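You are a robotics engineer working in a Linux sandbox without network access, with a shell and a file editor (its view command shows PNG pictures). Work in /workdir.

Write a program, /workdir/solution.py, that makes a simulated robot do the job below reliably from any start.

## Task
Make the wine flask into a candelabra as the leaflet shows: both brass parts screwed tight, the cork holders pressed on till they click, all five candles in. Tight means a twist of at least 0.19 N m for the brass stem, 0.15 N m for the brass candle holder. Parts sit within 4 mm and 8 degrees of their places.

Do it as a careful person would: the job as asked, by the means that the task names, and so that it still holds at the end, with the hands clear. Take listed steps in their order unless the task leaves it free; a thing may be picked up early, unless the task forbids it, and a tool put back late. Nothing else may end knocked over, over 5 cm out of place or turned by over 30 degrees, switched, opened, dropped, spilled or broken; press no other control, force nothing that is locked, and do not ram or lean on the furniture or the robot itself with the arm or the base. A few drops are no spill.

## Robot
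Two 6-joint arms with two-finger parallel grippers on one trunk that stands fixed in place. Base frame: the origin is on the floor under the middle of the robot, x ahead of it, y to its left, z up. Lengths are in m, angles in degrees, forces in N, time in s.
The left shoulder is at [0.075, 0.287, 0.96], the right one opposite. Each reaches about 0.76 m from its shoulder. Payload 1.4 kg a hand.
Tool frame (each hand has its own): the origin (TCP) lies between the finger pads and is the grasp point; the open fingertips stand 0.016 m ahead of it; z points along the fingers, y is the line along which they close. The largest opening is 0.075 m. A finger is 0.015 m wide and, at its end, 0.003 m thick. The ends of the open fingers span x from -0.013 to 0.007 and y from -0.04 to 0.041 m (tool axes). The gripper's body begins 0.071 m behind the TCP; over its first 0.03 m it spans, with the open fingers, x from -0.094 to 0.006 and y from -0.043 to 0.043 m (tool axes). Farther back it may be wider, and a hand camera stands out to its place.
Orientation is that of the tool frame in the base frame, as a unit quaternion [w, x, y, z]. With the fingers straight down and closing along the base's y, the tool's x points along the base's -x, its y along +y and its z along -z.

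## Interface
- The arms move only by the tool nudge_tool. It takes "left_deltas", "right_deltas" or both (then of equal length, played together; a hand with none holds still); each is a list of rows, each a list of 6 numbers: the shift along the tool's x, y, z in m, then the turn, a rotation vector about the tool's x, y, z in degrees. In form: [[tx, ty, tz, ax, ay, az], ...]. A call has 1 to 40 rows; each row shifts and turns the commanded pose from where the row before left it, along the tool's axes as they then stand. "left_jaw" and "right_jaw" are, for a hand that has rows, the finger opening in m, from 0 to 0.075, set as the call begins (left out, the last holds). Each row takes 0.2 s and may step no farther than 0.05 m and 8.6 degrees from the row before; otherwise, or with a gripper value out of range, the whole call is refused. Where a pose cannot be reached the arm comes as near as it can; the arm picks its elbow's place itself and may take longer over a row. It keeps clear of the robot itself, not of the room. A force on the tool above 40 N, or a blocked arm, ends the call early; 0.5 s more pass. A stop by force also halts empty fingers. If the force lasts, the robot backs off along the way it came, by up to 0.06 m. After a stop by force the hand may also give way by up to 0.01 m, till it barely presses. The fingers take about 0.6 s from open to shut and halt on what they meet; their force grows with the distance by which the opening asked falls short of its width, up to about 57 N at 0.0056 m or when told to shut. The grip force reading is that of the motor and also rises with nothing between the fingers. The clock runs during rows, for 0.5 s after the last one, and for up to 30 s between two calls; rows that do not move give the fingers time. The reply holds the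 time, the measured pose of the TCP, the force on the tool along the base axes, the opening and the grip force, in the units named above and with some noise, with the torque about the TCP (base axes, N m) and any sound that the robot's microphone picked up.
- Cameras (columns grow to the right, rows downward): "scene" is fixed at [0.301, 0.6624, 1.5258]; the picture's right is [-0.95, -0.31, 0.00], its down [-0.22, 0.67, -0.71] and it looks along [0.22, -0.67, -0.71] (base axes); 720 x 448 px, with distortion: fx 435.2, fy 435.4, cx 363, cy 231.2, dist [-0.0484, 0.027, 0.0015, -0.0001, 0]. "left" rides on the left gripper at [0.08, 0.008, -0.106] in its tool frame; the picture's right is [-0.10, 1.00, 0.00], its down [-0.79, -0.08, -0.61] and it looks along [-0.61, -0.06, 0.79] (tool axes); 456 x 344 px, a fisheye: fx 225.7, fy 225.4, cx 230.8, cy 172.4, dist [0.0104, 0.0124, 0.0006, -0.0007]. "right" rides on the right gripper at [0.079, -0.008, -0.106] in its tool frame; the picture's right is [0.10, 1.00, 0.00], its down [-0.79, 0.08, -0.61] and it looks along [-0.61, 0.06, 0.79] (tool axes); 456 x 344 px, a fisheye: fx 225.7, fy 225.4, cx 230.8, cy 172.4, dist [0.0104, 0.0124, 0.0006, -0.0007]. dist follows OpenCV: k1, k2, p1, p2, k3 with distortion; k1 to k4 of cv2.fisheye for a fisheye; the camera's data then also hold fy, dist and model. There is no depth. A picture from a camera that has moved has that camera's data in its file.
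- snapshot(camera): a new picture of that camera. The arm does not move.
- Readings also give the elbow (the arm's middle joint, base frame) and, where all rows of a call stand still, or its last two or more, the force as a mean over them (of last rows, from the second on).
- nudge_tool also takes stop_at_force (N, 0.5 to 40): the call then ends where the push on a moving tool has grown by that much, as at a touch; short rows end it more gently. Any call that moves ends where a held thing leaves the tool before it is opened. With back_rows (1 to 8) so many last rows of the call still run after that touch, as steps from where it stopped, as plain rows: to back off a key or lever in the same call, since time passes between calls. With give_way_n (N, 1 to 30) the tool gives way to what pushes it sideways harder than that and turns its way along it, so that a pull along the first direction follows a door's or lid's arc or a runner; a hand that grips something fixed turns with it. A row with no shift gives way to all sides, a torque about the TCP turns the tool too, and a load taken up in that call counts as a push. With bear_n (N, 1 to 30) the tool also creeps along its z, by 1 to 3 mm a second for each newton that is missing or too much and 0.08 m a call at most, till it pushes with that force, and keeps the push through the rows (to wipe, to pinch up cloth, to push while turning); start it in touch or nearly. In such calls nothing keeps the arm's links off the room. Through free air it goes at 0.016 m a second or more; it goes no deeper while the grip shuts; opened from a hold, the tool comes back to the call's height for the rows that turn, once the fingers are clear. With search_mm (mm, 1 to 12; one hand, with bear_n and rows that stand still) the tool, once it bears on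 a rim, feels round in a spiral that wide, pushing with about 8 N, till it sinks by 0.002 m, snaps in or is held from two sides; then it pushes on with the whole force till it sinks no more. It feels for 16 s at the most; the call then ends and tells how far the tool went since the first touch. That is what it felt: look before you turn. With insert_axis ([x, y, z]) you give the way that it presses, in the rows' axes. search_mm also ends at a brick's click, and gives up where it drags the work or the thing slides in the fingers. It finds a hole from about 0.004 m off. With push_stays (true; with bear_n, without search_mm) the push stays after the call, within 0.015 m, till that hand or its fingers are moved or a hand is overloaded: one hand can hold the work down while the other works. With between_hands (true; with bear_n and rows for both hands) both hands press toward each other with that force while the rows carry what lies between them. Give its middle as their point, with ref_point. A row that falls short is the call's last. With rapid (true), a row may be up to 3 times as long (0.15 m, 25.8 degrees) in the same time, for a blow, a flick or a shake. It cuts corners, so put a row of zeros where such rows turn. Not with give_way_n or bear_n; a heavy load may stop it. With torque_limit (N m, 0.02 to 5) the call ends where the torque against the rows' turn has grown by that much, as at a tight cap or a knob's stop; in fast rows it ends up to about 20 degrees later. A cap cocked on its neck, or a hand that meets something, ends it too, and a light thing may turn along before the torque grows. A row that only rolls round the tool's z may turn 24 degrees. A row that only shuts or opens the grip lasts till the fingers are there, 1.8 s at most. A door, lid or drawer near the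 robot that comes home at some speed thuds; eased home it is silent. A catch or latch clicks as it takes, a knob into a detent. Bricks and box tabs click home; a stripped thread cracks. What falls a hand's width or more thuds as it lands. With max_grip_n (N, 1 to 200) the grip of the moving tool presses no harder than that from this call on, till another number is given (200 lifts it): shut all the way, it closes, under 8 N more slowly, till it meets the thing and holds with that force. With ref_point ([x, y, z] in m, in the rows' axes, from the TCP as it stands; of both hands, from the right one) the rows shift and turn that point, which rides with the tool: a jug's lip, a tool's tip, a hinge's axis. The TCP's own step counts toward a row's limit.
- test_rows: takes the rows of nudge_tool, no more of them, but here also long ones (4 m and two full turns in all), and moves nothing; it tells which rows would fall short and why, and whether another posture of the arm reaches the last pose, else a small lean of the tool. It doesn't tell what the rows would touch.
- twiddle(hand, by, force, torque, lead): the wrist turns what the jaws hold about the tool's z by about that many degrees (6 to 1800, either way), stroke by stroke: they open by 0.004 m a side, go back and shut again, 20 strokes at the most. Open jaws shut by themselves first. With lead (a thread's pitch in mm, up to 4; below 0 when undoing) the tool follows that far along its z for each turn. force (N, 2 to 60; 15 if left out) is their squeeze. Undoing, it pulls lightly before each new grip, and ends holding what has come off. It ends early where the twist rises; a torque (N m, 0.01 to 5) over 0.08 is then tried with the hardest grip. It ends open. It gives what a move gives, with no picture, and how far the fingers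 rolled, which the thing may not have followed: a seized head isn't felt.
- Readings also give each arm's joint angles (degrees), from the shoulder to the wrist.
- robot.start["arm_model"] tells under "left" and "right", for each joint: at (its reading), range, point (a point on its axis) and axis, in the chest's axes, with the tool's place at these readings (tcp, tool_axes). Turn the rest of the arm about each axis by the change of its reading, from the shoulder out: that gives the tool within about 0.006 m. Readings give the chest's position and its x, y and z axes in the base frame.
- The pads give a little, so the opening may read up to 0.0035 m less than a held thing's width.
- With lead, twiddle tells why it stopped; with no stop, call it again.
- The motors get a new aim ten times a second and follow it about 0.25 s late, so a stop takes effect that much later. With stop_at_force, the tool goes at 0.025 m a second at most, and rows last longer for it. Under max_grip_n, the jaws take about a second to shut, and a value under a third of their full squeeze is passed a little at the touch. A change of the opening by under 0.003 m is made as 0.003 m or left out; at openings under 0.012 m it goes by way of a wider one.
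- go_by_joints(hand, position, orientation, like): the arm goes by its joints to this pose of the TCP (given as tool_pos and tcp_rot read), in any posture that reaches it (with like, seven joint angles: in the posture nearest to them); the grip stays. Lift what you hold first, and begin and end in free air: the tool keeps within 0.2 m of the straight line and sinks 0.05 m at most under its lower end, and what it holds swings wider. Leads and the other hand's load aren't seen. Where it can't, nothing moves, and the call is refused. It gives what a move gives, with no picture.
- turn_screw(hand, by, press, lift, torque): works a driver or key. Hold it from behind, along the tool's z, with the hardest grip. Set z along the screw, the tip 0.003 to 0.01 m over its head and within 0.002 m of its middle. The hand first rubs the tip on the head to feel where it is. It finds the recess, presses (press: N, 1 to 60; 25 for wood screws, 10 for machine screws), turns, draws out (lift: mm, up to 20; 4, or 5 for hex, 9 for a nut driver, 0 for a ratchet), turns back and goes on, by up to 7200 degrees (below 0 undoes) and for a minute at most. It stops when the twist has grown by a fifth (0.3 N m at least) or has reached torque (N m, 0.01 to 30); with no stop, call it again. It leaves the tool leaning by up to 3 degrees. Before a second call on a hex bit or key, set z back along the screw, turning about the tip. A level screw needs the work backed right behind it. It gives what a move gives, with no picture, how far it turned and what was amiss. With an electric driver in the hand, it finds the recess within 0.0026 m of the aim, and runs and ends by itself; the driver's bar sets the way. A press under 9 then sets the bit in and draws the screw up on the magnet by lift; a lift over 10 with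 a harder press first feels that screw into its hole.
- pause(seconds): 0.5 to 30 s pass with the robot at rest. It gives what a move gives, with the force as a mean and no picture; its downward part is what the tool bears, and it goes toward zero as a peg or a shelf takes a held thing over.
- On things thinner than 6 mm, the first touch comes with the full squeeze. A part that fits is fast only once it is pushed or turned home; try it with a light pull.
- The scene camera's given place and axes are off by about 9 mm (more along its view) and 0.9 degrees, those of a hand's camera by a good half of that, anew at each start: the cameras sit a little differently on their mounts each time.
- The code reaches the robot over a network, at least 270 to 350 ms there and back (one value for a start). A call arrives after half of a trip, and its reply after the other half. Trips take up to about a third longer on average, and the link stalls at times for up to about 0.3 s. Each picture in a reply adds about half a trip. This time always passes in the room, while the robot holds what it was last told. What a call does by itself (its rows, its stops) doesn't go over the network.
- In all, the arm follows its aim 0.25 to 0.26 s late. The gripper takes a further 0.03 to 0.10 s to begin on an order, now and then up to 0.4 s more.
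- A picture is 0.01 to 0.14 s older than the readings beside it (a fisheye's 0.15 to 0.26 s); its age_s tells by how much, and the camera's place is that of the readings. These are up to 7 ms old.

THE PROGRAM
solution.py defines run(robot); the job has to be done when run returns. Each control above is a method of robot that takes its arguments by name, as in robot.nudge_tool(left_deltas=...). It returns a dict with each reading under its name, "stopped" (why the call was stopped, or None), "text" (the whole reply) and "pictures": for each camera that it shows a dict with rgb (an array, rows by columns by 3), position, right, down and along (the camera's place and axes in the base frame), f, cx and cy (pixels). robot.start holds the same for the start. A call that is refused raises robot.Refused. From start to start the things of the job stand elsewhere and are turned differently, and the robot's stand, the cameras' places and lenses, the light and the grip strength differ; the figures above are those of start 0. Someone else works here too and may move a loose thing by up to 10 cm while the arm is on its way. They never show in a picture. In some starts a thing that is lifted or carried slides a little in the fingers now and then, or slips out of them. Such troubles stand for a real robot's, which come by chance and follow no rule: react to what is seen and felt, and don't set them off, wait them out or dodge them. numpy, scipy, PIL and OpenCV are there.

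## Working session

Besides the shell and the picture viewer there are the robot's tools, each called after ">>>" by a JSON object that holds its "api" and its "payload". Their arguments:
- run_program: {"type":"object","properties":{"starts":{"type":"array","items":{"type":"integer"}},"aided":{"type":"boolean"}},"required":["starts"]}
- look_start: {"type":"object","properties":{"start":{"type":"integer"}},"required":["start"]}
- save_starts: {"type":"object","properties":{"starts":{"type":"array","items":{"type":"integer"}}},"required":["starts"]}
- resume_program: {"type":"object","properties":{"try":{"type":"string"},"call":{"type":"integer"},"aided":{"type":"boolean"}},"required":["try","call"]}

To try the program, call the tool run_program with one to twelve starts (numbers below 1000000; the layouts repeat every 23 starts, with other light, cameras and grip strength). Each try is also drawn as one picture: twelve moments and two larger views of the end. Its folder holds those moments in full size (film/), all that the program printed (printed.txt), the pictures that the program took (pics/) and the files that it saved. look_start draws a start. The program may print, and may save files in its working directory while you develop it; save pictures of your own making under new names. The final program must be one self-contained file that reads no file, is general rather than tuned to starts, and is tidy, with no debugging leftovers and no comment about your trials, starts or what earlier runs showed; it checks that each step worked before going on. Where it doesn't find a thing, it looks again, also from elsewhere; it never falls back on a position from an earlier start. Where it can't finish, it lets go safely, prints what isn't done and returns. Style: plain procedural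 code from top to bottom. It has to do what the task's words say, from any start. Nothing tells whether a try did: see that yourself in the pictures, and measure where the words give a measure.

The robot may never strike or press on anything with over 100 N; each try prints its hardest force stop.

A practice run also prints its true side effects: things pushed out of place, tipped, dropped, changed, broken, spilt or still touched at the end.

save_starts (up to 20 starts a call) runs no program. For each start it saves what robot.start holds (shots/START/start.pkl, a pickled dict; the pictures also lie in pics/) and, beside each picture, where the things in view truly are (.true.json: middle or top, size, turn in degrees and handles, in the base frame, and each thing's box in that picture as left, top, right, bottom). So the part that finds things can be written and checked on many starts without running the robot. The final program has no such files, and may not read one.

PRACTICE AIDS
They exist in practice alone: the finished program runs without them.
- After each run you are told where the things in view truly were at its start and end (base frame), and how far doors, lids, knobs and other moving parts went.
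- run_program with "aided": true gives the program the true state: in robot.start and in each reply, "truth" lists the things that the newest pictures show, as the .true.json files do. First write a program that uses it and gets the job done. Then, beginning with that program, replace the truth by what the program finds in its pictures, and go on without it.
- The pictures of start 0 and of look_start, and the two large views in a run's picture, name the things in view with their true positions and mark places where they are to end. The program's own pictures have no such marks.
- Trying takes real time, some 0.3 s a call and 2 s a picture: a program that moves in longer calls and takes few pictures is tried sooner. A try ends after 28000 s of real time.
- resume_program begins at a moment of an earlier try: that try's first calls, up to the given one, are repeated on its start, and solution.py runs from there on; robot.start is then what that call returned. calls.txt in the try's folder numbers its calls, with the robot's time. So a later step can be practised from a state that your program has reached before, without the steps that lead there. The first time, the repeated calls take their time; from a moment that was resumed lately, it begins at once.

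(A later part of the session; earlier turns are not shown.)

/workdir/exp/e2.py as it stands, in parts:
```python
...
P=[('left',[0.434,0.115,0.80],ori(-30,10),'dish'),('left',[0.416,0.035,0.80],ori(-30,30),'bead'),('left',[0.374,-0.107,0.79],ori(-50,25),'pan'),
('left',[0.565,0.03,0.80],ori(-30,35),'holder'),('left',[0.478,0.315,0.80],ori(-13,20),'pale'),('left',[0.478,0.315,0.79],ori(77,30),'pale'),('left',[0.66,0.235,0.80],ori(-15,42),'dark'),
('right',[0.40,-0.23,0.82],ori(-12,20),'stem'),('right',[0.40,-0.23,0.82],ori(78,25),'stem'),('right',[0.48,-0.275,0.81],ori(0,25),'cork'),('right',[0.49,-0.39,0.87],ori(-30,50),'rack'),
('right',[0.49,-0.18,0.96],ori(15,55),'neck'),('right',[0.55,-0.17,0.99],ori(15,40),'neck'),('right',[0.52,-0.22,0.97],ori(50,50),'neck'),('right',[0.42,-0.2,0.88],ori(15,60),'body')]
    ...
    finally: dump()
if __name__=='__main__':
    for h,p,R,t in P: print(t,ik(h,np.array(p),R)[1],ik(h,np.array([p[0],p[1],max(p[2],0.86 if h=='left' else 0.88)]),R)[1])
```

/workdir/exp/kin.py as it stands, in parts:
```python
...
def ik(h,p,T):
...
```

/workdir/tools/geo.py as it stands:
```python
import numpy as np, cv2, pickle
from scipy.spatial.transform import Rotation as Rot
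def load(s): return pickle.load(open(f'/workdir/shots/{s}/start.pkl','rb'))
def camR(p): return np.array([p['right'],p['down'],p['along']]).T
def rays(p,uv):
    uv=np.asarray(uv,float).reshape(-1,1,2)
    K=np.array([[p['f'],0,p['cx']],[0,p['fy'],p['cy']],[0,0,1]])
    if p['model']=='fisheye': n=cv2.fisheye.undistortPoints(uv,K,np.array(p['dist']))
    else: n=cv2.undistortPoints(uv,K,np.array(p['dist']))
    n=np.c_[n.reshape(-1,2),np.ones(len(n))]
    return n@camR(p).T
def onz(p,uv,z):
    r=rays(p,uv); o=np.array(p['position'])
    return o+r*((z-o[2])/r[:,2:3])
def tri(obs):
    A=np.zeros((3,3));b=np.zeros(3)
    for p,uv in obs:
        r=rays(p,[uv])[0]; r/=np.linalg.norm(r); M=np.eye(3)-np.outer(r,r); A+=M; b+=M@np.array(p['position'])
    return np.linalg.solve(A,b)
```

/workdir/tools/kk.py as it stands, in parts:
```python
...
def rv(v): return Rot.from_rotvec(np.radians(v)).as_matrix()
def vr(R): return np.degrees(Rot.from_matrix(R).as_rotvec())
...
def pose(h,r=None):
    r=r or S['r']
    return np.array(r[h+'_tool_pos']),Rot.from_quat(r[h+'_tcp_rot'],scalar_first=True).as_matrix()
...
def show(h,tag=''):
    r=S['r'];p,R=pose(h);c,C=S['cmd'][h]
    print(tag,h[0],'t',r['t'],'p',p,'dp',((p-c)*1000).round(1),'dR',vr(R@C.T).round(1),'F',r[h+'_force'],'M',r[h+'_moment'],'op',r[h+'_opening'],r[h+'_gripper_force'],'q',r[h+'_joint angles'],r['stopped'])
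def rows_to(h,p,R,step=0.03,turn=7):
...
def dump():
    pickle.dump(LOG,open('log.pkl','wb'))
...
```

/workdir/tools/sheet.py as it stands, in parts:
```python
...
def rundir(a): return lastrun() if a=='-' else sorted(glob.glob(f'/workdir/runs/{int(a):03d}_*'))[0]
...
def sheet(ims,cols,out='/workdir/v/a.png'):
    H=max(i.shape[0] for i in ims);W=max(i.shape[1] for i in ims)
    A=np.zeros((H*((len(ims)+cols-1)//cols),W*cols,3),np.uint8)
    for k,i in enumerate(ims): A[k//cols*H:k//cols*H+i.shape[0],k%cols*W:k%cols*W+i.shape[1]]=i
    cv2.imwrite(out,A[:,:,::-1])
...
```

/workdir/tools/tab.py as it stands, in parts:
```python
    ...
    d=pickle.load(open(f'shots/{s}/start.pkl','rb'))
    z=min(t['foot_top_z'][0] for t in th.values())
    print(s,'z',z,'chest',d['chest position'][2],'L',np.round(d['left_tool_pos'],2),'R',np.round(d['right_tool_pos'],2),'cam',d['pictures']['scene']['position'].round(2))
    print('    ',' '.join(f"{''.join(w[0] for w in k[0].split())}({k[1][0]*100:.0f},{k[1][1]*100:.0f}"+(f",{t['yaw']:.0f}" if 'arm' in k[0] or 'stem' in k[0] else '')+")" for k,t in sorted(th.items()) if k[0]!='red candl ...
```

View /workdir/v/a.png

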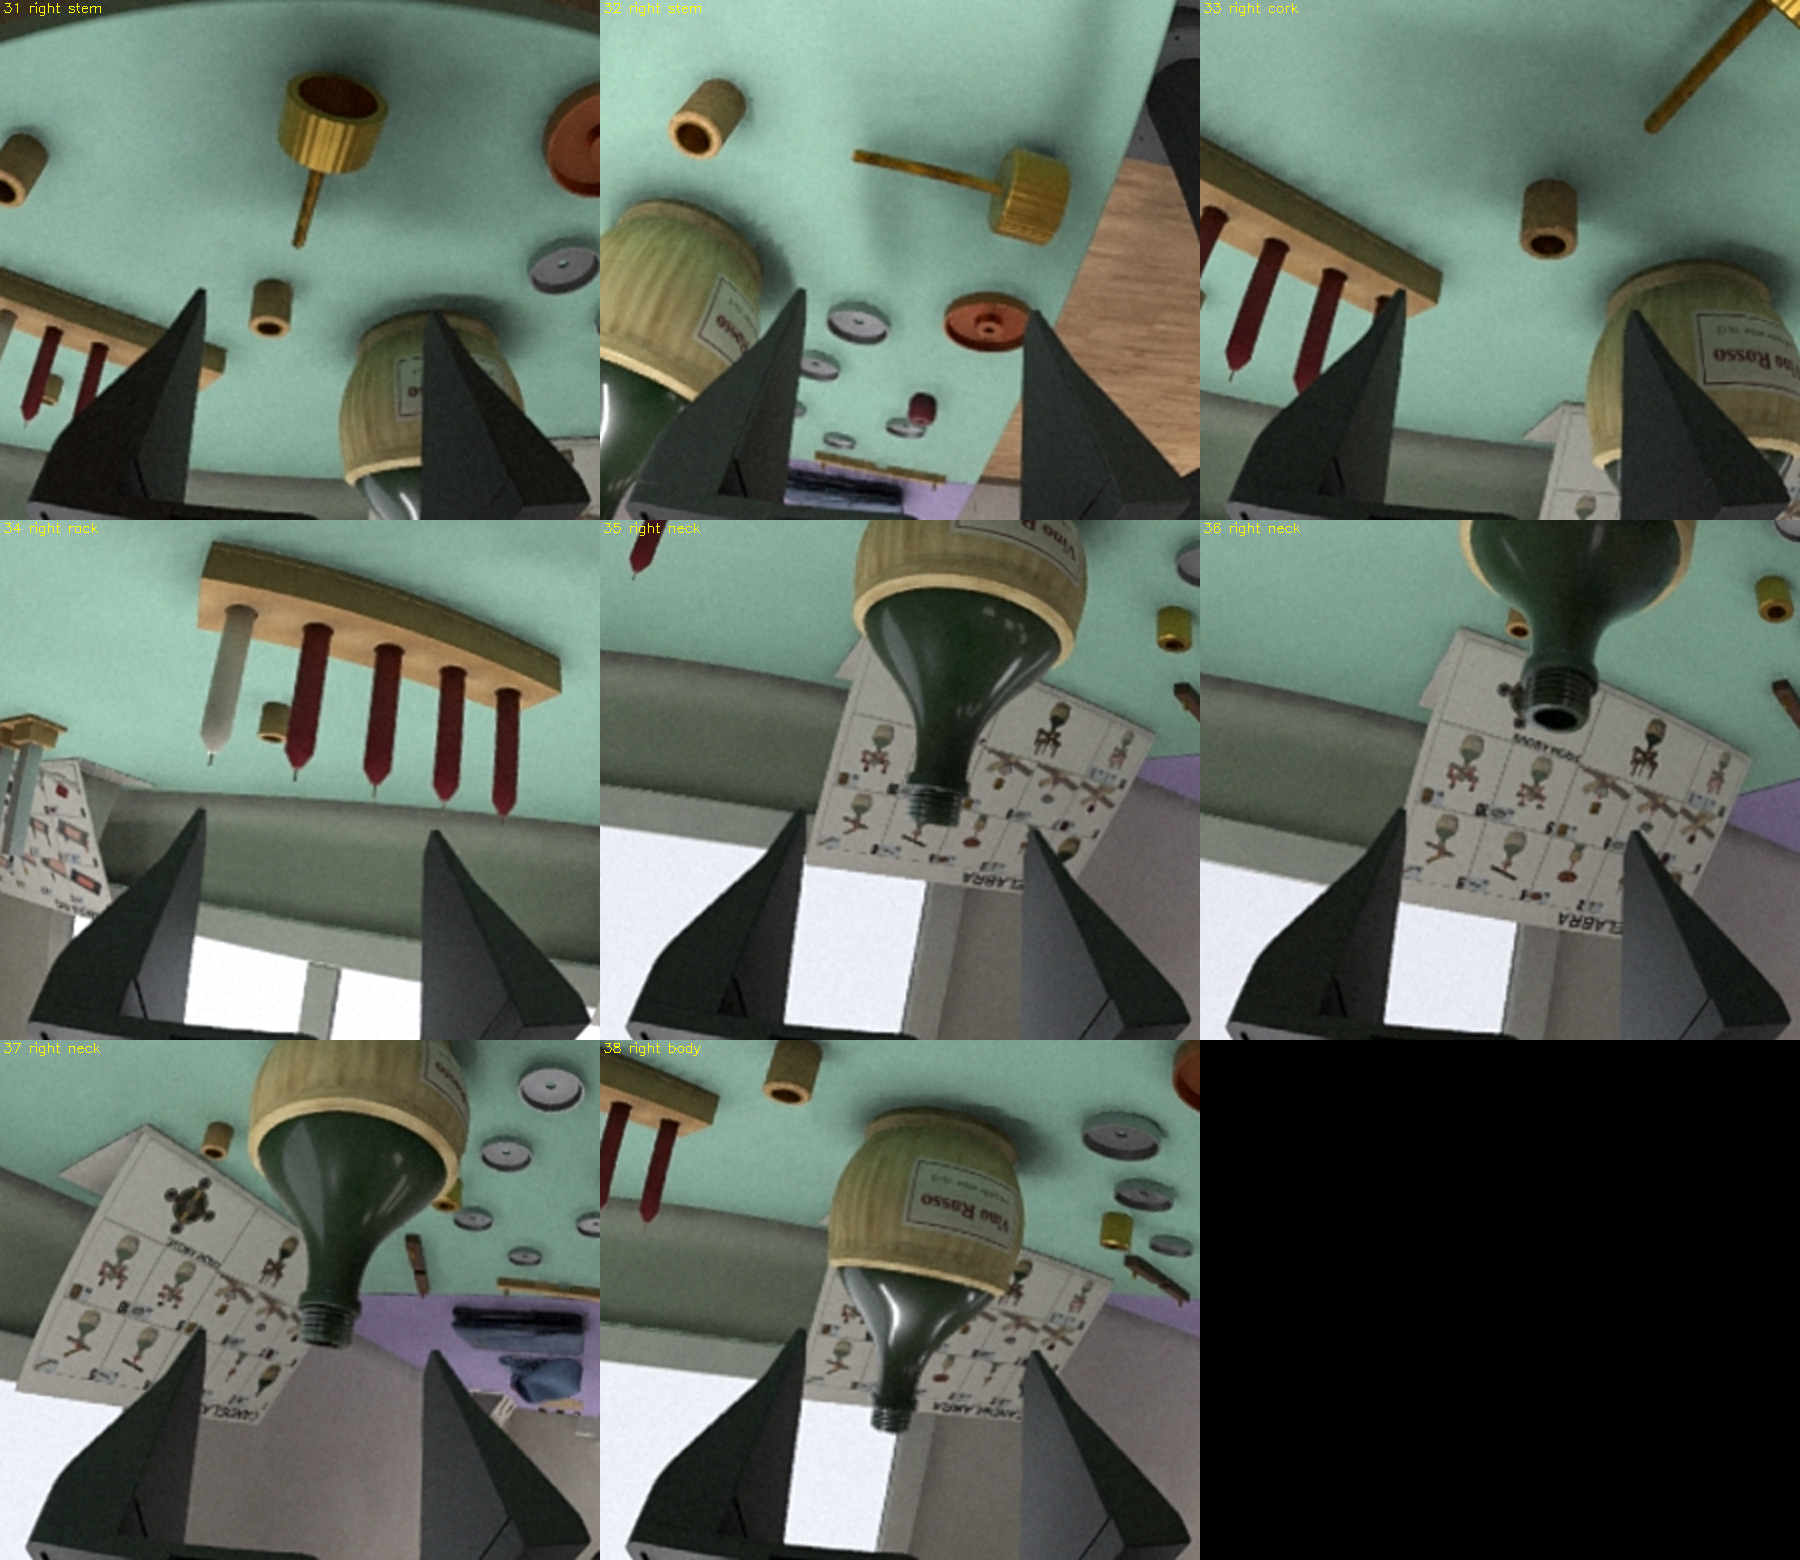

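```bash
cd /workdir; cat exp/base.py exp/kin.py > tools/kk.py; python3 -c "
import sys;sys.path.insert(0,'tools')
from kk import *
np.set_printoptions(precision=2,suppress=True,linewidth=200,floatmode='fixed',sign=' ')
L=pickle.load(open('runs/005_start0/log.pkl','rb'))
pq=None;k=0
for t,c,r in L:
    if t.startswith('move'):
        qc=ik('left',*c['left'])[0];q=np.delete(r['left_joint angles'],2)
        if pq is not None and np.abs(qc-pc).max()>0.01:
            k+=1
            if 16<k<30 or 40<k<62 or k>95: print(t[5:],'dcmd',qc-pc,'dq',q-pq,'lag',qc-q)
        pq=q;pc=qc
"
```

```text
 dcmd [ 0.00 -6.65 -6.43 13.08  0.00  0.00] dq [-0.10 -4.20 -5.50  9.90  0.00  0.00] lag [ 0.45 -1.23 -0.29  1.79  0.90  0.80]
 dcmd [  0.82  19.73 -26.85 -29.30 -36.36 -87.26] dq [  0.80  16.50 -25.20 -26.50 -34.00 -84.00] lag [ 0.47  2.00 -1.94 -1.01 -1.46 -2.46]
dark dcmd [ 0.00  4.79  5.16 -9.95  0.00  0.00] dq [ 0.00  5.90  2.40 -9.40 -0.80 -1.70] lag [ 0.47  0.89  0.82 -1.57 -0.66 -0.76]
 dcmd [  0.51 -20.60   8.61  11.95   0.34   0.38] dq [  0.50 -18.50   8.90   8.20   0.00   0.00] lag [ 0.48 -1.21  0.53  2.18 -0.32 -0.38]
 dcmd [ 21.64  -4.94  11.38   9.34 -14.09 -61.76] dq [ 21.90  -4.10  10.20  11.30 -13.50 -60.80] lag [ 0.22 -2.05  1.71  0.22 -0.91 -1.34]
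 dcmd [  0.61 -19.70  26.38  -5.49   9.53  34.59] dq [  0.60 -20.20  27.30  -4.30   8.00  32.20] lag [ 0.23 -1.56  0.80 -0.97  0.62  1.06]
 dcmd [ -2.92  30.27 -51.14  33.29  28.22 103.39] dq [ -2.30  27.50 -49.40  31.50  27.80 103.10] lag [-0.39  1.22 -0.95  0.82  1.04  1.34]
 dcmd [-28.56 -25.77   8.87   8.01 -26.24 -76.87] dq [-28.90 -22.90   6.30   8.20 -24.20 -74.00] lag [-0.05 -1.66  1.63  0.63 -1.00 -1.53]
 dcmd [ -6.83 -32.54  42.13 -13.99 -15.91   1.70] dq [ -6.60 -34.00  42.70 -12.00 -15.90   0.00] lag [-0.28 -0.20  1.05 -1.36 -1.01  0.17]
 dcmd [ 47.69  59.33 -51.50   9.65  33.80  40.00] dq [ 47.70  57.80 -49.80   8.00  31.90  39.30] lag [-0.29  1.34 -0.65  0.29  0.89  0.87]
 dcmd [ -46.64  -48.19   55.36  -10.44  -31.53 -130.64] dq [ -46.20  -46.20   53.70   -8.90  -29.30 -127.80] lag [-0.73 -0.65  1.01 -1.25 -1.34 -1.97]
 dcmd [ 38.86  61.85 -79.79  11.09  45.12 172.81] dq [ 37.90  58.90 -76.50   8.50  42.70 169.10] lag [ 0.23  2.29 -2.27  1.34  1.08  1.74]
 dcmd [ -6.13 -33.76  39.57  -1.70 -30.81 -66.17] dq [ -5.60 -29.90  35.90  -0.50 -28.80 -63.10] lag [-0.30 -1.56  1.39  0.14 -0.93 -1.33]
 dcmd [ -8.05  41.49 -44.53  26.03  20.59  66.03] dq [ -8.10  39.50 -42.20  23.90  19.10  63.30] lag [-0.48  1.22 -1.13  0.80  0.44  1.13]
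 dcmd [  1.98   2.24  -9.76  -4.26  -5.91 -44.37] dq [  1.20   2.10 -10.10  -2.20  -4.50 -41.80] lag [ 0.30  1.36 -0.79 -1.26 -0.97 -1.43]
 dcmd [ -2.17  -5.29  25.08  -8.95 -12.41 -12.97] dq [ -1.60  -2.30  23.00  -8.50 -12.30 -13.40] lag [-0.27 -1.64  1.28 -1.71 -1.07 -1.00]
 dcmd [ 21.66 -18.12  12.72  -8.84  19.22  20.24] dq [ 21.20 -18.60  13.00  -9.40  17.00  17.90] lag [ 0.19 -1.15  1.01 -1.15  1.15  1.35]
 dcmd [-53.25  -5.49  -2.12  33.11  -0.15 -18.91] dq [-52.70  -5.50  -0.40  31.40   1.30 -16.30] lag [-0.36 -1.15 -0.72  0.56 -0.30 -1.26]
 dcmd [ 67.41  17.20 -13.44 -33.76  -0.12  32.45] dq [ 67.10  14.90 -13.10 -31.90  -0.90  30.40] lag [-0.05  1.15 -1.06 -1.40  0.48  0.89]
fr dcmd [-0.17  0.38 -0.50  0.13 -0.08 -0.14] dq [-0.10  0.30 -0.60 -0.20 -0.10  0.20] lag [-0.11  1.23 -0.96 -1.07  0.49  0.54]
fr dcmd [-0.16  0.38 -0.51  0.13 -0.08 -0.14] dq [ 0.00  0.40 -0.50  0.00  0.00  0.00] lag [-0.28  1.21 -0.97 -0.94  0.41  0.40]
fr dcmd [-0.16  0.38 -0.51  0.13 -0.08 -0.14] dq [ 0.00  0.40 -0.50  0.10  0.00  0.00] lag [-0.44  1.19 -0.98 -0.91  0.33  0.26]
fr dcmd [-0.16  0.38 -0.52  0.14 -0.08 -0.14] dq [ 0.00  0.40 -0.50  0.00  0.00  0.00] lag [-0.60  1.18 -1.00 -0.77  0.25  0.12]
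fr dcmd [-0.16  0.39 -0.53  0.14 -0.08 -0.14] dq [-0.30  0.40 -0.60  0.00  0.00 -0.10] lag [-0.46  1.16 -0.93 -0.63  0.17  0.08]
fr dcmd [-0.16  0.39 -0.53  0.14 -0.08 -0.14] dq [-0.10  0.30 -0.50  0.00  0.00  0.00] lag [-0.52  1.25 -0.96 -0.48  0.09 -0.06]
fr dcmd [-0.16  0.39 -0.54  0.15 -0.08 -0.14] dq [-0.20  0.30 -0.30  0.00  0.00  0.00] lag [-0.48  1.34 -1.19 -0.34  0.01 -0.19]
fr dcmd [-0.16  0.39 -0.54  0.15 -0.08 -0.14] dq [-0.30  0.40 -0.50  0.00  0.00  0.00] lag [-0.33  1.33 -1.24 -0.18 -0.07 -0.33]
fr dcmd [-0.15  0.39 -0.55  0.16 -0.08 -0.13] dq [-0.10  0.40 -0.70  0.10  0.00  0.00] lag [-0.39  1.32 -1.08 -0.13 -0.14 -0.46]
fr dcmd [-0.15  0.40 -0.55  0.16 -0.08 -0.13] dq [-0.10  0.40 -0.60  0.00  0.00  0.00] lag [-0.44  1.32 -1.04  0.03 -0.22 -0.60]
fr dcmd [ 0.15 -0.40  0.55 -0.16  0.08  0.13] dq [ 0.00 -0.10  0.00  0.00  0.00  0.00] lag [-0.29  1.02 -0.48 -0.13 -0.14 -0.46]
fr dcmd [ 0.15 -0.39  0.55 -0.16  0.08  0.13] dq [ 0.00  0.00  0.10 -0.10  0.00  0.00] lag [-0.13  0.63 -0.04 -0.18 -0.07 -0.33]
fr dcmd [ 0.16 -0.39  0.54 -0.15  0.08  0.14] dq [ 0.10  0.00  0.00  0.00  0.00  0.00] lag [-0.08  0.24  0.51 -0.34  0.01 -0.19]
fr dcmd [ 0.16 -0.39  0.54 -0.15  0.08  0.14] dq [ 0.00  0.00  0.00  0.00  0.00  0.00] lag [ 0.08 -0.15  1.04 -0.48  0.09 -0.06]
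fr dcmd [ 0.16 -0.39  0.53 -0.14  0.08  0.14] dq [ 0.10 -0.10  0.20  0.00  0.00  0.00] lag [ 0.14 -0.44  1.37 -0.63  0.17  0.08]
fr dcmd [ 0.00  0.01 -0.46  0.46  0.00  0.00] dq [ 0.10  0.00  0.00  0.00  0.00  0.00] lag [-0.05  0.46 -0.87  0.11  0.28  0.19]
fr dcmd [ 0.00  0.01 -0.47  0.46  0.00  0.00] dq [ 0.00  0.00 -0.50  0.00  0.00  0.00] lag [-0.05  0.47 -0.84  0.57  0.28  0.19]
fr dcmd [ 0.00  0.01 -0.47  0.46  0.00  0.00] dq [-0.10  0.00 -0.50  0.20  0.00  0.00] lag [ 0.05  0.48 -0.81  0.83  0.28  0.19]
fr dcmd [ 0.00  0.02 -0.48  0.46  0.00  0.00] dq [ 0.10  0.00 -0.20  0.40  0.00  0.00] lag [-0.05  0.50 -1.09  0.89  0.28  0.19]
fr dcmd [ 0.00  0.02 -0.48  0.46  0.00  0.00] dq [-0.10  0.00 -0.60  0.50  0.00  0.00] lag [ 0.05  0.52 -0.97  0.85  0.28  0.19]
fr dcmd [ 0.00  0.02 -0.49  0.46  0.00  0.00] dq [ 0.00  0.10 -0.70  0.50  0.00  0.00] lag [ 0.05  0.44 -0.75  0.81  0.28  0.19]
fr dcmd [ 0.00  0.03 -0.49  0.46  0.00  0.00] dq [ 0.10  0.00 -0.30  0.40  0.00  0.00] lag [-0.05  0.47 -0.95  0.88  0.28  0.19]
fr dcmd [ 0.00  0.03 -0.50  0.47  0.00  0.00] dq [-0.10  0.00 -0.60  0.50  0.00  0.00] lag [ 0.05  0.50 -0.84  0.84  0.28  0.19]
fr dcmd [ 0.00  0.04 -0.50  0.47  0.00  0.00] dq [ 0.10  0.00 -0.40  0.50  0.00  0.00] lag [-0.05  0.54 -0.95  0.81  0.28  0.19]
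fr dcmd [ 0.00 -0.04  0.50 -0.47  0.00  0.00] dq [-0.10  0.00  0.00  0.10  0.00  0.00] lag [ 0.05  0.50 -0.44  0.24  0.28  0.19]
fr dcmd [ 0.00 -0.03  0.50 -0.47  0.00  0.00] dq [ 0.00  0.00  0.00  0.00  0.00  0.00] lag [ 0.05  0.47  0.05 -0.22  0.28  0.19]
fr dcmd [ 0.00 -0.03  0.49 -0.46  0.00  0.00] dq [ 0.00  0.00  0.00  0.00  0.00  0.00] lag [ 0.05  0.44  0.55 -0.69  0.28  0.19]
fr dcmd [ 0.00 -0.02  0.49 -0.46  0.00  0.00] dq [ 0.10 -0.10  0.10 -0.10  0.00  0.00] lag [-0.05  0.52  0.93 -1.05  0.28  0.19]
fr dcmd [ 0.00 -0.02  0.48 -0.46  0.00  0.00] dq [-0.10  0.00  0.20  0.00  0.00  0.00] lag [ 0.05  0.50  1.21 -1.51  0.28  0.19]
fr dcmd [ 0.00 -0.02  0.48 -0.46  0.00  0.00] dq [ 0.10  0.00  0.30 -0.40  0.00  0.00] lag [-0.05  0.48  1.39 -1.57  0.28  0.19]
fr dcmd [ 0.00 -0.01  0.47 -0.46  0.00  0.00] dq [ 0.00  0.00  0.70 -0.50  0.00  0.00] lag [-0.05  0.47  1.16 -1.53  0.28  0.19]
fr dcmd [ 0.00 -0.01  0.47 -0.46  0.00  0.00] dq [ 0.00  0.00  0.20 -0.40  0.00  0.00] lag [-0.05  0.46  1.43 -1.59  0.28  0.19]
fr dcmd [ 0.00 -0.01  0.46 -0.46  0.00  0.00] dq [-0.10  0.00  0.50 -0.40  0.00  0.00] lag [ 0.05  0.46  1.39 -1.64  0.28  0.19]
fr dcmd [ 0.00 -0.00  0.46 -0.45  0.00  0.00] dq [ 0.00  0.00  0.20 -0.30  0.00  0.00] lag [ 0.05  0.45  1.64 -1.80  0.28  0.19]
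fr dcmd [ 0.00  0.00  0.45 -0.45  0.00  0.00] dq [ 0.00  0.00  0.80 -0.60  0.00  0.00] lag [ 0.05  0.46  1.30 -1.65  0.28  0.19]
fr dcmd [ 0.00  0.01  0.45 -0.45  0.00  0.00] dq [ 0.00  0.00  0.30 -0.50  0.00  0.00] lag [ 0.05  0.46  1.44 -1.61  0.28  0.19]
fr dcmd [ 0.00  0.01  0.44 -0.45  0.00  0.00] dq [ 0.00  0.00  0.50 -0.50  0.00  0.00] lag [ 0.05  0.47  1.39 -1.56  0.28  0.19]
fr dcmd [ 0.00 -0.02 -1.34  1.36  0.00  0.00] dq [ 0.00  0.00  0.10 -0.10  0.00  0.00] lag [ 0.05  0.45 -0.06 -0.10  0.28  0.19]
```

```bash
cd /workdir; cat > tools/vis0.py <<'E'
import numpy as np, cv2, pickle, sys
from kk import *
from geo import camR
from sheet import *
from scipy.optimize import least_squares
from scipy.ndimage import map_coordinates
def proj(p,o,R,X):
    v=(np.asarray(X)-o)@R
    r=np.hypot(v[...,0],v[...,1])+1e-12
    k=p['dist']
    if p['model']=='fisheye':
        t=np.arctan2(r,v[...,2]);s=t*(1+k[0]*t**2+k[1]*t**4+k[2]*t**6+k[3]*t**8)/r
        x,y=v[...,0]*s,v[...,1]*s
    else:
        a,b=v[...,0]/v[...,2],v[...,1]/v[...,2];r2=a*a+b*b;s=1+k[0]*r2+k[1]*r2**2+k[4]*r2**3
        x=a*s+2*k[2]*a*b+k[3]*(r2+2*a*a);y=b*s+k[2]*(r2+2*b*b)+2*k[3]*a*b
    return np.stack([p['cx']+p['f']*x,p['cy']+p['fy']*y],-1)
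def shots(d):
    L=pickle.load(open(d+'/log.pkl','rb'));out=[];last=L[0][2];prev=last
    for t,c,r in L[1:]:
        if 'left_tool_pos' in r: prev=last;last=r
        for cam,p in r.get('pictures',{}).items(): out.append(dict(tag=t[5:],cam=cam,pic=p,r=last,prev=prev,cmd=c,truth=r.get('truth')))
    return out
E
python3 -c "
import sys;sys.path.insert(0,'tools')
from vis0 import *
import json
T=json.load(open('shots/0/pics/000_scene.true.json'))['things']
X=np.array([t['centre'] for t in T])
Sx=shots(rundir(5));ims=[]
for k in [0,2,6,8,10,11,14,20,31,34,40,44]:
    p=Sx[k]['pic'];im=p['rgb'].copy()
    for u in proj(p,p['position'],camR(p),X): cv2.circle(im,tuple(u.round().astype(int)),2,(255,0,255),-1)
    ims.append(im)
sheet(ims,4)
"
```

```text
(no output)
```

View /workdir/v/a.png

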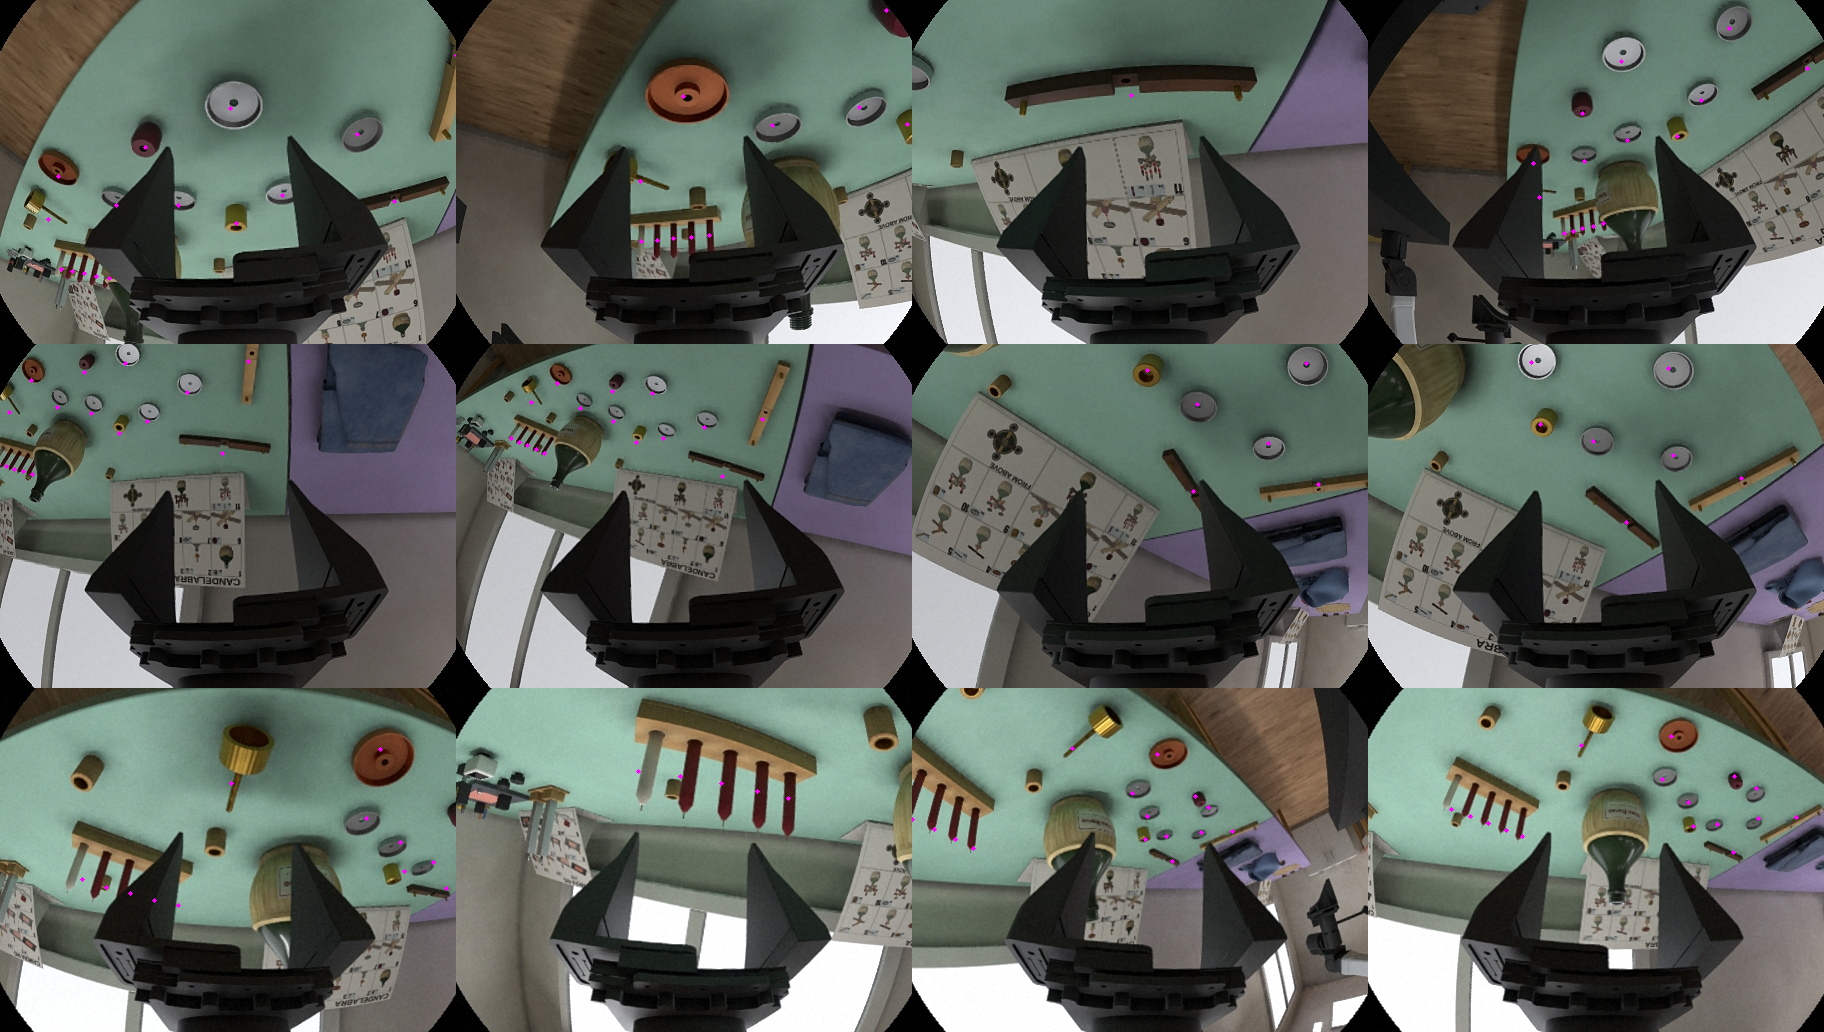

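```bash
cd /workdir; cat > tools/ba.py <<'E'
from vis0 import *
import json
D=dict(dish_r=22,dish_h=8.8,dish_ri=20.5,dish_f=2,dish_hole=3.4,pan_r=29,pan_h=10,pan_ri=27.5,pan_f=2.5,pan_hub=9,pan_hh=10,pan_hole=3.4,
 bead_r=13,bead_h=24,bead_e=9.5,bead_c=6,bead_hole=3.4,hold_r=14,hold_h=28,hold_b=7.2,cork_r=12,cork_h=28,cork_b=7.2,
 arm_l=100,arm_w=9,arm_h=14,arm_n=9.5,arm_hole=3.4,peg_x=86,peg_r=3,peg_h=26,can_r=6.5,can_h=72,can_t=79)
def profile(k,D):
    g=lambda s:D[s]
    if k=='dish': return [(g('dish_hole'),0),(g('dish_r'),0),(g('dish_r'),g('dish_h')),(g('dish_ri'),g('dish_h')),(g('dish_ri'),g('dish_f')),(g('dish_hole'),g('dish_f'))]
    if k=='pan': return [(g('pan_hole'),0),(g('pan_r'),0),(g('pan_r'),g('pan_h')),(g('pan_ri'),g('pan_h')),(g('pan_ri'),g('pan_f')),(g('pan_hub'),g('pan_f')),(g('pan_hub'),g('pan_hh')),(g('pan_hole'),g('pan_hh'))]
    if k=='bead': return [(g('bead_hole'),0),(g('bead_e'),0),(g('bead_r'),g('bead_c')),(g('bead_r'),g('bead_h')-g('bead_c')),(g('bead_e'),g('bead_h')),(g('bead_hole'),g('bead_h'))]
    if k in('hold','cork'): return [(g(k+'_b'),0),(g(k+'_r'),0),(g(k+'_r'),g(k+'_h')),(g(k+'_b'),g(k+'_h'))]
    if k=='can': return [(0,20),(g('can_r'),20),(g('can_r'),g('can_h')),(1,g('can_t')),(0,g('can_t'))]
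    if k=='peg': return [(0,g('arm_h')),(g('peg_r'),g('arm_h')),(g('peg_r'),g('peg_h')),(0,g('peg_h'))]
def lathe(P,e):
    X=[];T=[];a=np.arange(40)*np.pi/20;c,s=np.cos(a),np.sin(a)
    for r,z in P:
        if r<2: continue
        st=1 if r>11 else 2 if r>5 else 4
        X.append(np.c_[r*c,r*s,z+0*a][::st]);T.append(np.c_[-s,c,0*a][::st])
    d=np.hypot(*e[:2]);b=np.arctan2(e[1],e[0])
    for (r0,z0),(r1,z1) in zip(P,P[1:]):
        if z1>z0+3:
            m=(r1-r0)/(z1-z0);w=np.arccos(np.clip((r0+m*(e[2]-z0))/d,-1,1))
            for sg in(-1,1):
                u=np.array([np.cos(b+sg*w),np.sin(b+sg*w)]);A=np.r_[r0*u,z0];B=np.r_[r1*u,z1]
                t=np.linspace(.15,.85,8 if z1-z0>16 else 3)[:,None];X.append(A+t*(B-A));T.append(0*t+(B-A)/np.linalg.norm(B-A))
    return np.vstack(X),np.vstack(T)
def model(k,D,e):
    if k not in('dark','pale'): return lathe(profile(k,D),e)
    X=[];T=[];l,w,h,n=D['arm_l'],D['arm_w'],D['arm_h'],D['arm_n']
    def seg(A,B,m):
        A=np.array(A,float);B=np.array(B,float);t=np.linspace(.1,.9,m)[:,None];X.append(A+t*(B-A));T.append(0*t+(B-A)/np.linalg.norm(B-A))
    for sx in(-1,1):
        for z in(0,h):
            for sy in(-1,1): seg((sx*n,sy*w,z),(sx*l,sy*w,z),12)
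            seg((sx*l,-w,z),(sx*l,w,z),4);seg((sx*n,-w,z),(sx*n,w,z),4)
        o=np.array([sx*D['peg_x'],0,0]);x,t=lathe(profile('peg',D),e-o);X.append(x+o);T.append(t)
    x,t=lathe([(D['arm_hole'],h if k=='pale' else h/2)],e);X.append(x);T.append(t)
    return np.vstack(X),np.vstack(T)
def inside(k,D,Q):
    if k in('dark','pale'):
        h=D['arm_h'];b=(abs(Q[...,0])<D['arm_l'])&(abs(Q[...,1])<D['arm_w'])&(Q[...,2]>0)&(Q[...,2]<h)
        return b&~((abs(Q[...,0])<D['arm_n'])&((Q[...,2]>h/2)==(k=='dark')))
    M=np.zeros((1000,400),np.uint8);cv2.fillPoly(M,[(np.array(profile(k,D))*10+[0,5]).round().astype(np.int32)],1)
    return M[np.clip(Q[...,2]*10+5.5,0,999).astype(int),np.clip(np.hypot(Q[...,0],Q[...,1])*10+.5,0,399).astype(int)]>0
def edges(img,u,n,w):
    s=np.arange(-w-1,w+1.01,0.5);t=np.c_[-n[:,1],n[:,0]];pr=0
    for k in(-.7,0,.7):
        g=(u[:,None]+s[None,:,None]*n[:,None]+k*t[:,None]).astype(np.float32)
        pr=pr+cv2.remap(img,g[...,0],g[...,1],cv2.INTER_CUBIC)/3
    G=np.linalg.norm(pr[:,2:]-pr[:,:-2],axis=2);s=s[1:-1]
    pk=(G[:,1:-1]>=G[:,2:])&(G[:,1:-1]>G[:,:-2])
    sc=pk*np.minimum(G[:,1:-1],25)*np.exp(-(s[1:-1]/w)**2*1.5);j=sc.argmax(1)+1;i=np.arange(len(u))
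    a,b,c=G[i,j-1],G[i,j],G[i,j+1];off=s[j]+0.25*(a-c)/np.minimum(a-2*b+c,-1e-6)*(sc.max(1)>0)
    return off,np.clip((b-5)/20,0,1)*(sc.max(1)>0)
KIND={'copper drip pan':'pan','wooden bead':'bead','dark arm':'dark','pale arm':'pale','tin drip dish':'dish','brass candle holder':'hold','red candle':'can','cork candle holder':'cork'}
def objects(start):
    T=json.load(open(f'/workdir/shots/{start}/pics/000_scene.true.json'))['things']
    return [dict(k=KIND[t['name']],x=np.array([t['centre'][0]*1e3,t['centre'][1]*1e3,t['yaw']]),z=t['foot_top_z'][0]*1e3,c=np.array(t['centre'])) for t in T if t['name'] in KIND]
def solve(run,start,D,freeD=True,extra=[]):
    Sx=[s for s in shots(rundir(run)) if s['cam']!='scene' and s['r'][s['cam']+'_opening']>0.07];O=objects(start)+extra;D=dict(D);D0=dict(D)
    for o in O:o['x0']=o['x'].copy()
    FM={}
    for h in('left','right'):
        st=np.array([s['pic']['rgb'].mean(2) for s in Sx if s['cam']==h])
        if len(st): m=np.percentile(st,60,axis=0);FM[h]=cv2.dilate((m<0.55*np.median(m[:100,150:300])).astype(np.uint8),np.ones((9,9)))>0
    for s in Sx:
        p=s['pic'];s['img']=cv2.GaussianBlur(p['rgb'].astype(np.float32),(0,0),0.6);s['o']=p['position']*1e3;s['R']=Rot.from_matrix(camR(p)).as_matrix()
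        im=cv2.GaussianBlur(p['rgb'].astype(np.float32),(0,0),1)+4;g=np.log(im[...,1]/im[...,0]);g0=np.percentile(g[~FM[s['cam']]],90)
        m=((g<0.55*g0)&~FM[s['cam']]).astype(np.uint8);n,lab,st,cen=cv2.connectedComponentsWithStats(m)
        edge=cv2.dilate(FM[s['cam']].astype(np.uint8),np.ones((3,3)))>0;edge[0]=edge[:,0]=edge[:,-1]=True
        cen=np.array([cen[i] for i in range(1,n) if st[i,4]>25 and not (edge&(lab==i)).any()])
        X=np.array([o['c'] for o in O if o['k']!='can'])*1e3
        u=proj(p,s['o'],s['R'],X);d=np.linalg.norm(u[:,None]-cen[None],axis=2);ok=(d.min(1)<20)&(d.argmin(0)[d.argmin(1)]==np.arange(len(X)))
        if ok.sum():
            f=lambda x:np.r_[(proj(p,s['o']+x[:3],rv(x[3:])@s['R'],X[ok])-cen[d.argmin(1)[ok]]).ravel(),x[:3]/6,x[3:]/3]
            x=least_squares(f,np.zeros(6),loss='soft_l1',f_scale=1.5).x;s['o']=s['o']+x[:3];s['R']=rv(x[3:])@s['R']
    keys=list(D);N=6*len(Sx)+3*len(O)+len(keys)
    def world(o,x,D,e):
        Q=rv([0,0,x[2]]);c=np.array([x[0],x[1],o['z']]);X,T=model(o['k'],D,(e-c)@Q);return X@Q.T+c,T@Q.T,X,(e-c)@Q
    for it,w in enumerate([4,4,3,3,2,2,1.5,1.5,1.5,1.5]):
        H=np.zeros((N,N));b=np.zeros(N);allr=[]
        for k,s in enumerate(Sx):
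            p=s['pic'];s['pts']=[];s['n']=0;s['tot']=0
            for j,o in enumerate(O):
                X,T,Xl,e=world(o,o['x'],D,s['o']);u=proj(p,s['o'],s['R'],X)
                if np.linalg.norm(e)>480: continue
                dr=e-Xl;dr/=np.linalg.norm(dr,axis=1)[:,None]
                ok=~inside(o['k'],D,Xl[:,None]+dr[:,None]*np.arange(0.7,50,0.7)[None,:,None]).any(1)&(u[:,0]>5)&(u[:,0]<450)&(u[:,1]>5)&(u[:,1]<338)
                ok[ok]=~FM[s['cam']][u[ok,1].astype(int),u[ok,0].astype(int)]
                if ok.sum()<8: continue
                X=X[ok];u=u[ok];t=proj(p,s['o'],s['R'],X+T[ok]*.1)-u;t/=np.linalg.norm(t,axis=1)[:,None];n=np.c_[-t[:,1],t[:,0]]
                off,wt=edges(s['img'],u,n,w);s['tot']+=wt.sum();wt=wt/(1+(off/(w*.25))**2)**2
                J=[];ix=[]
                dd=lambda v:((v-u)*n).sum(1)/.01
                for a in range(3): J.append(dd(proj(p,s['o']+np.eye(3)[a]*.01,s['R'],X)));ix.append(6*k+a)
                for a in range(3): J.append(dd(proj(p,s['o'],rv(np.eye(3)[a]*.01)@s['R'],X)));ix.append(6*k+3+a)
                for a in range(3 if o['k'] in('dark','pale') else 2): J.append(dd(proj(p,s['o'],s['R'],world(o,o['x']+np.eye(3)[a]*.01,D,s['o'])[0][ok])));ix.append(6*len(Sx)+3*j+a)
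                if freeD and it>3 and np.linalg.norm(e)<230:
                    for a,key in enumerate(keys):
                        if key.startswith(o['k']) or (o['k'] in('dark','pale') and key[:3] in('arm','peg')):
                            J.append(dd(proj(p,s['o'],s['R'],world(o,o['x'],{**D,key:D[key]+.01},s['o'])[0][ok])));ix.append(N-len(keys)+a)
                J=np.array(J).T;W=wt/0.5**2;H[np.ix_(ix,ix)]+=J.T@(J*W[:,None]);b[ix]+=J.T@(W*off);allr.append(np.c_[off,wt]);s['pts'].append(u);s['n']+=wt.sum()
        pri=np.r_[np.tile([10,10,10,3,3,3.],len(Sx)),np.concatenate([[o.get('sd',.3)]*3 for o in O]),[0.05 if k in('dish_r','pan_r','hold_r','arm_l','hold_h','bead_h','cork_h') else 1 for k in keys]]
        dv=np.r_[np.zeros(6*len(Sx)),np.concatenate([o['x0']-o['x'] for o in O]),[D0[k]-D[k] for k in keys]]
        H+=np.diag(pri**-2);b+=dv*pri**-2;C=np.linalg.inv(H);x=C@b
        for k,s in enumerate(Sx): s['o']=s['o']+x[6*k:6*k+3];s['R']=rv(x[6*k+3:6*k+6])@s['R'];s['C']=C[6*k:6*k+6,6*k:6*k+6]
        for j,o in enumerate(O): o['x']=o['x']+x[6*len(Sx)+3*j:][:3]
        for a,key in enumerate(keys): D[key]+=x[N-len(keys)+a]
        r=np.vstack(allr);print(it,len(r),r[:,1].sum().round(),np.sqrt((r[:,0]**2*r[:,1]).sum()/r[:,1].sum()).round(3))
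    return Sx,O,D
if __name__=='__main__':
    Sx,O,D=solve(int(sys.argv[1]),int(sys.argv[2]),D)
    print({k:round(float(v),2) for k,v in D.items()});print(np.array([o['x']-o['x0'] for o in O]).T.round(2))
    ims=[]
    for k,s in enumerate(Sx):
        im=cv2.resize(s['pic']['rgb'][:200],None,fx=2,fy=2)
        for u in s['pts']:
            for v in u: im[min(399,int(v[1]*2+1)),int(v[0]*2+1)]=(255,0,255)
        ims.append(im);del s['img']
    sheet([ims[k] for k in (0,2,6,8,10,14) if k<len(ims)],2)
    pickle.dump((Sx,O,D),open(f'/workdir/v/ba{sys.argv[1]}.pkl','wb'))
E
cd tools; time python3 ba.py 5 0; cat > an1.py <<'E'
from vis0 import *
np.set_printoptions(precision=1,suppress=True,linewidth=200,floatmode='fixed',sign=' ')
Sx,O,D=pickle.load(open(f'/workdir/v/ba{sys.argv[1]}.pkl','rb'))
for k,s in enumerate(Sx):
    p=s['pic'];h=s['cam'];tp,T=pose(h,s['r']);q=np.delete(s['r'][h+'_joint angles'],2)
    print(k,h[0],f"{s['n']:.0f}/{s['tot']:.0f}",'sd',np.sqrt(np.trace(s['C'][:3,:3])).round(1),'dp',(s['o']-p['position']*1e3)@T,'dR',vr(s['R']@camR(p).T)@T,'q',q.round().astype(int),'lag',ik(h,*s['cmd'][h])[0]-q)
E
python3 an1.py 5
```

```text
Traceback (most recent call last):
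  File "/workdir/tools/ba.py", line 113, in <module>
    Sx,O,D=solve(int(sys.argv[1]),int(sys.argv[2]),D)
           ~~~~~^^^^^^^^^^^^^^^^^^^^^^^^^^^^^^^^^^^^^
  File "/workdir/tools/ba.py", line 74, in solve
    u=proj(p,s['o'],s['R'],X);d=np.linalg.norm(u[:,None]-cen[None],axis=2);ok=(d.min(1)<20)&(d.argmin(0)[d.argmin(1)]==np.arange(len(X)))
                                               ~~~~~~~~~^~~~~~~~~~
ValueError: operands could not be broadcast together with shapes (10,1,2) (1,0) 

real	0m0.674s
user	0m0.705s
sys	0m0.160s
Traceback (most recent call last):
  File "/workdir/tools/an1.py", line 3, in <module>
    Sx,O,D=pickle.load(open(f'/workdir/v/ba{sys.argv[1]}.pkl','rb'))
                       ~~~~^^^^^^^^^^^^^^^^^^^^^^^^^^^^^^^^^^^^^^^^
FileNotFoundError: [Errno 2] No such file or directory: '/workdir/v/ba5.pkl'
```

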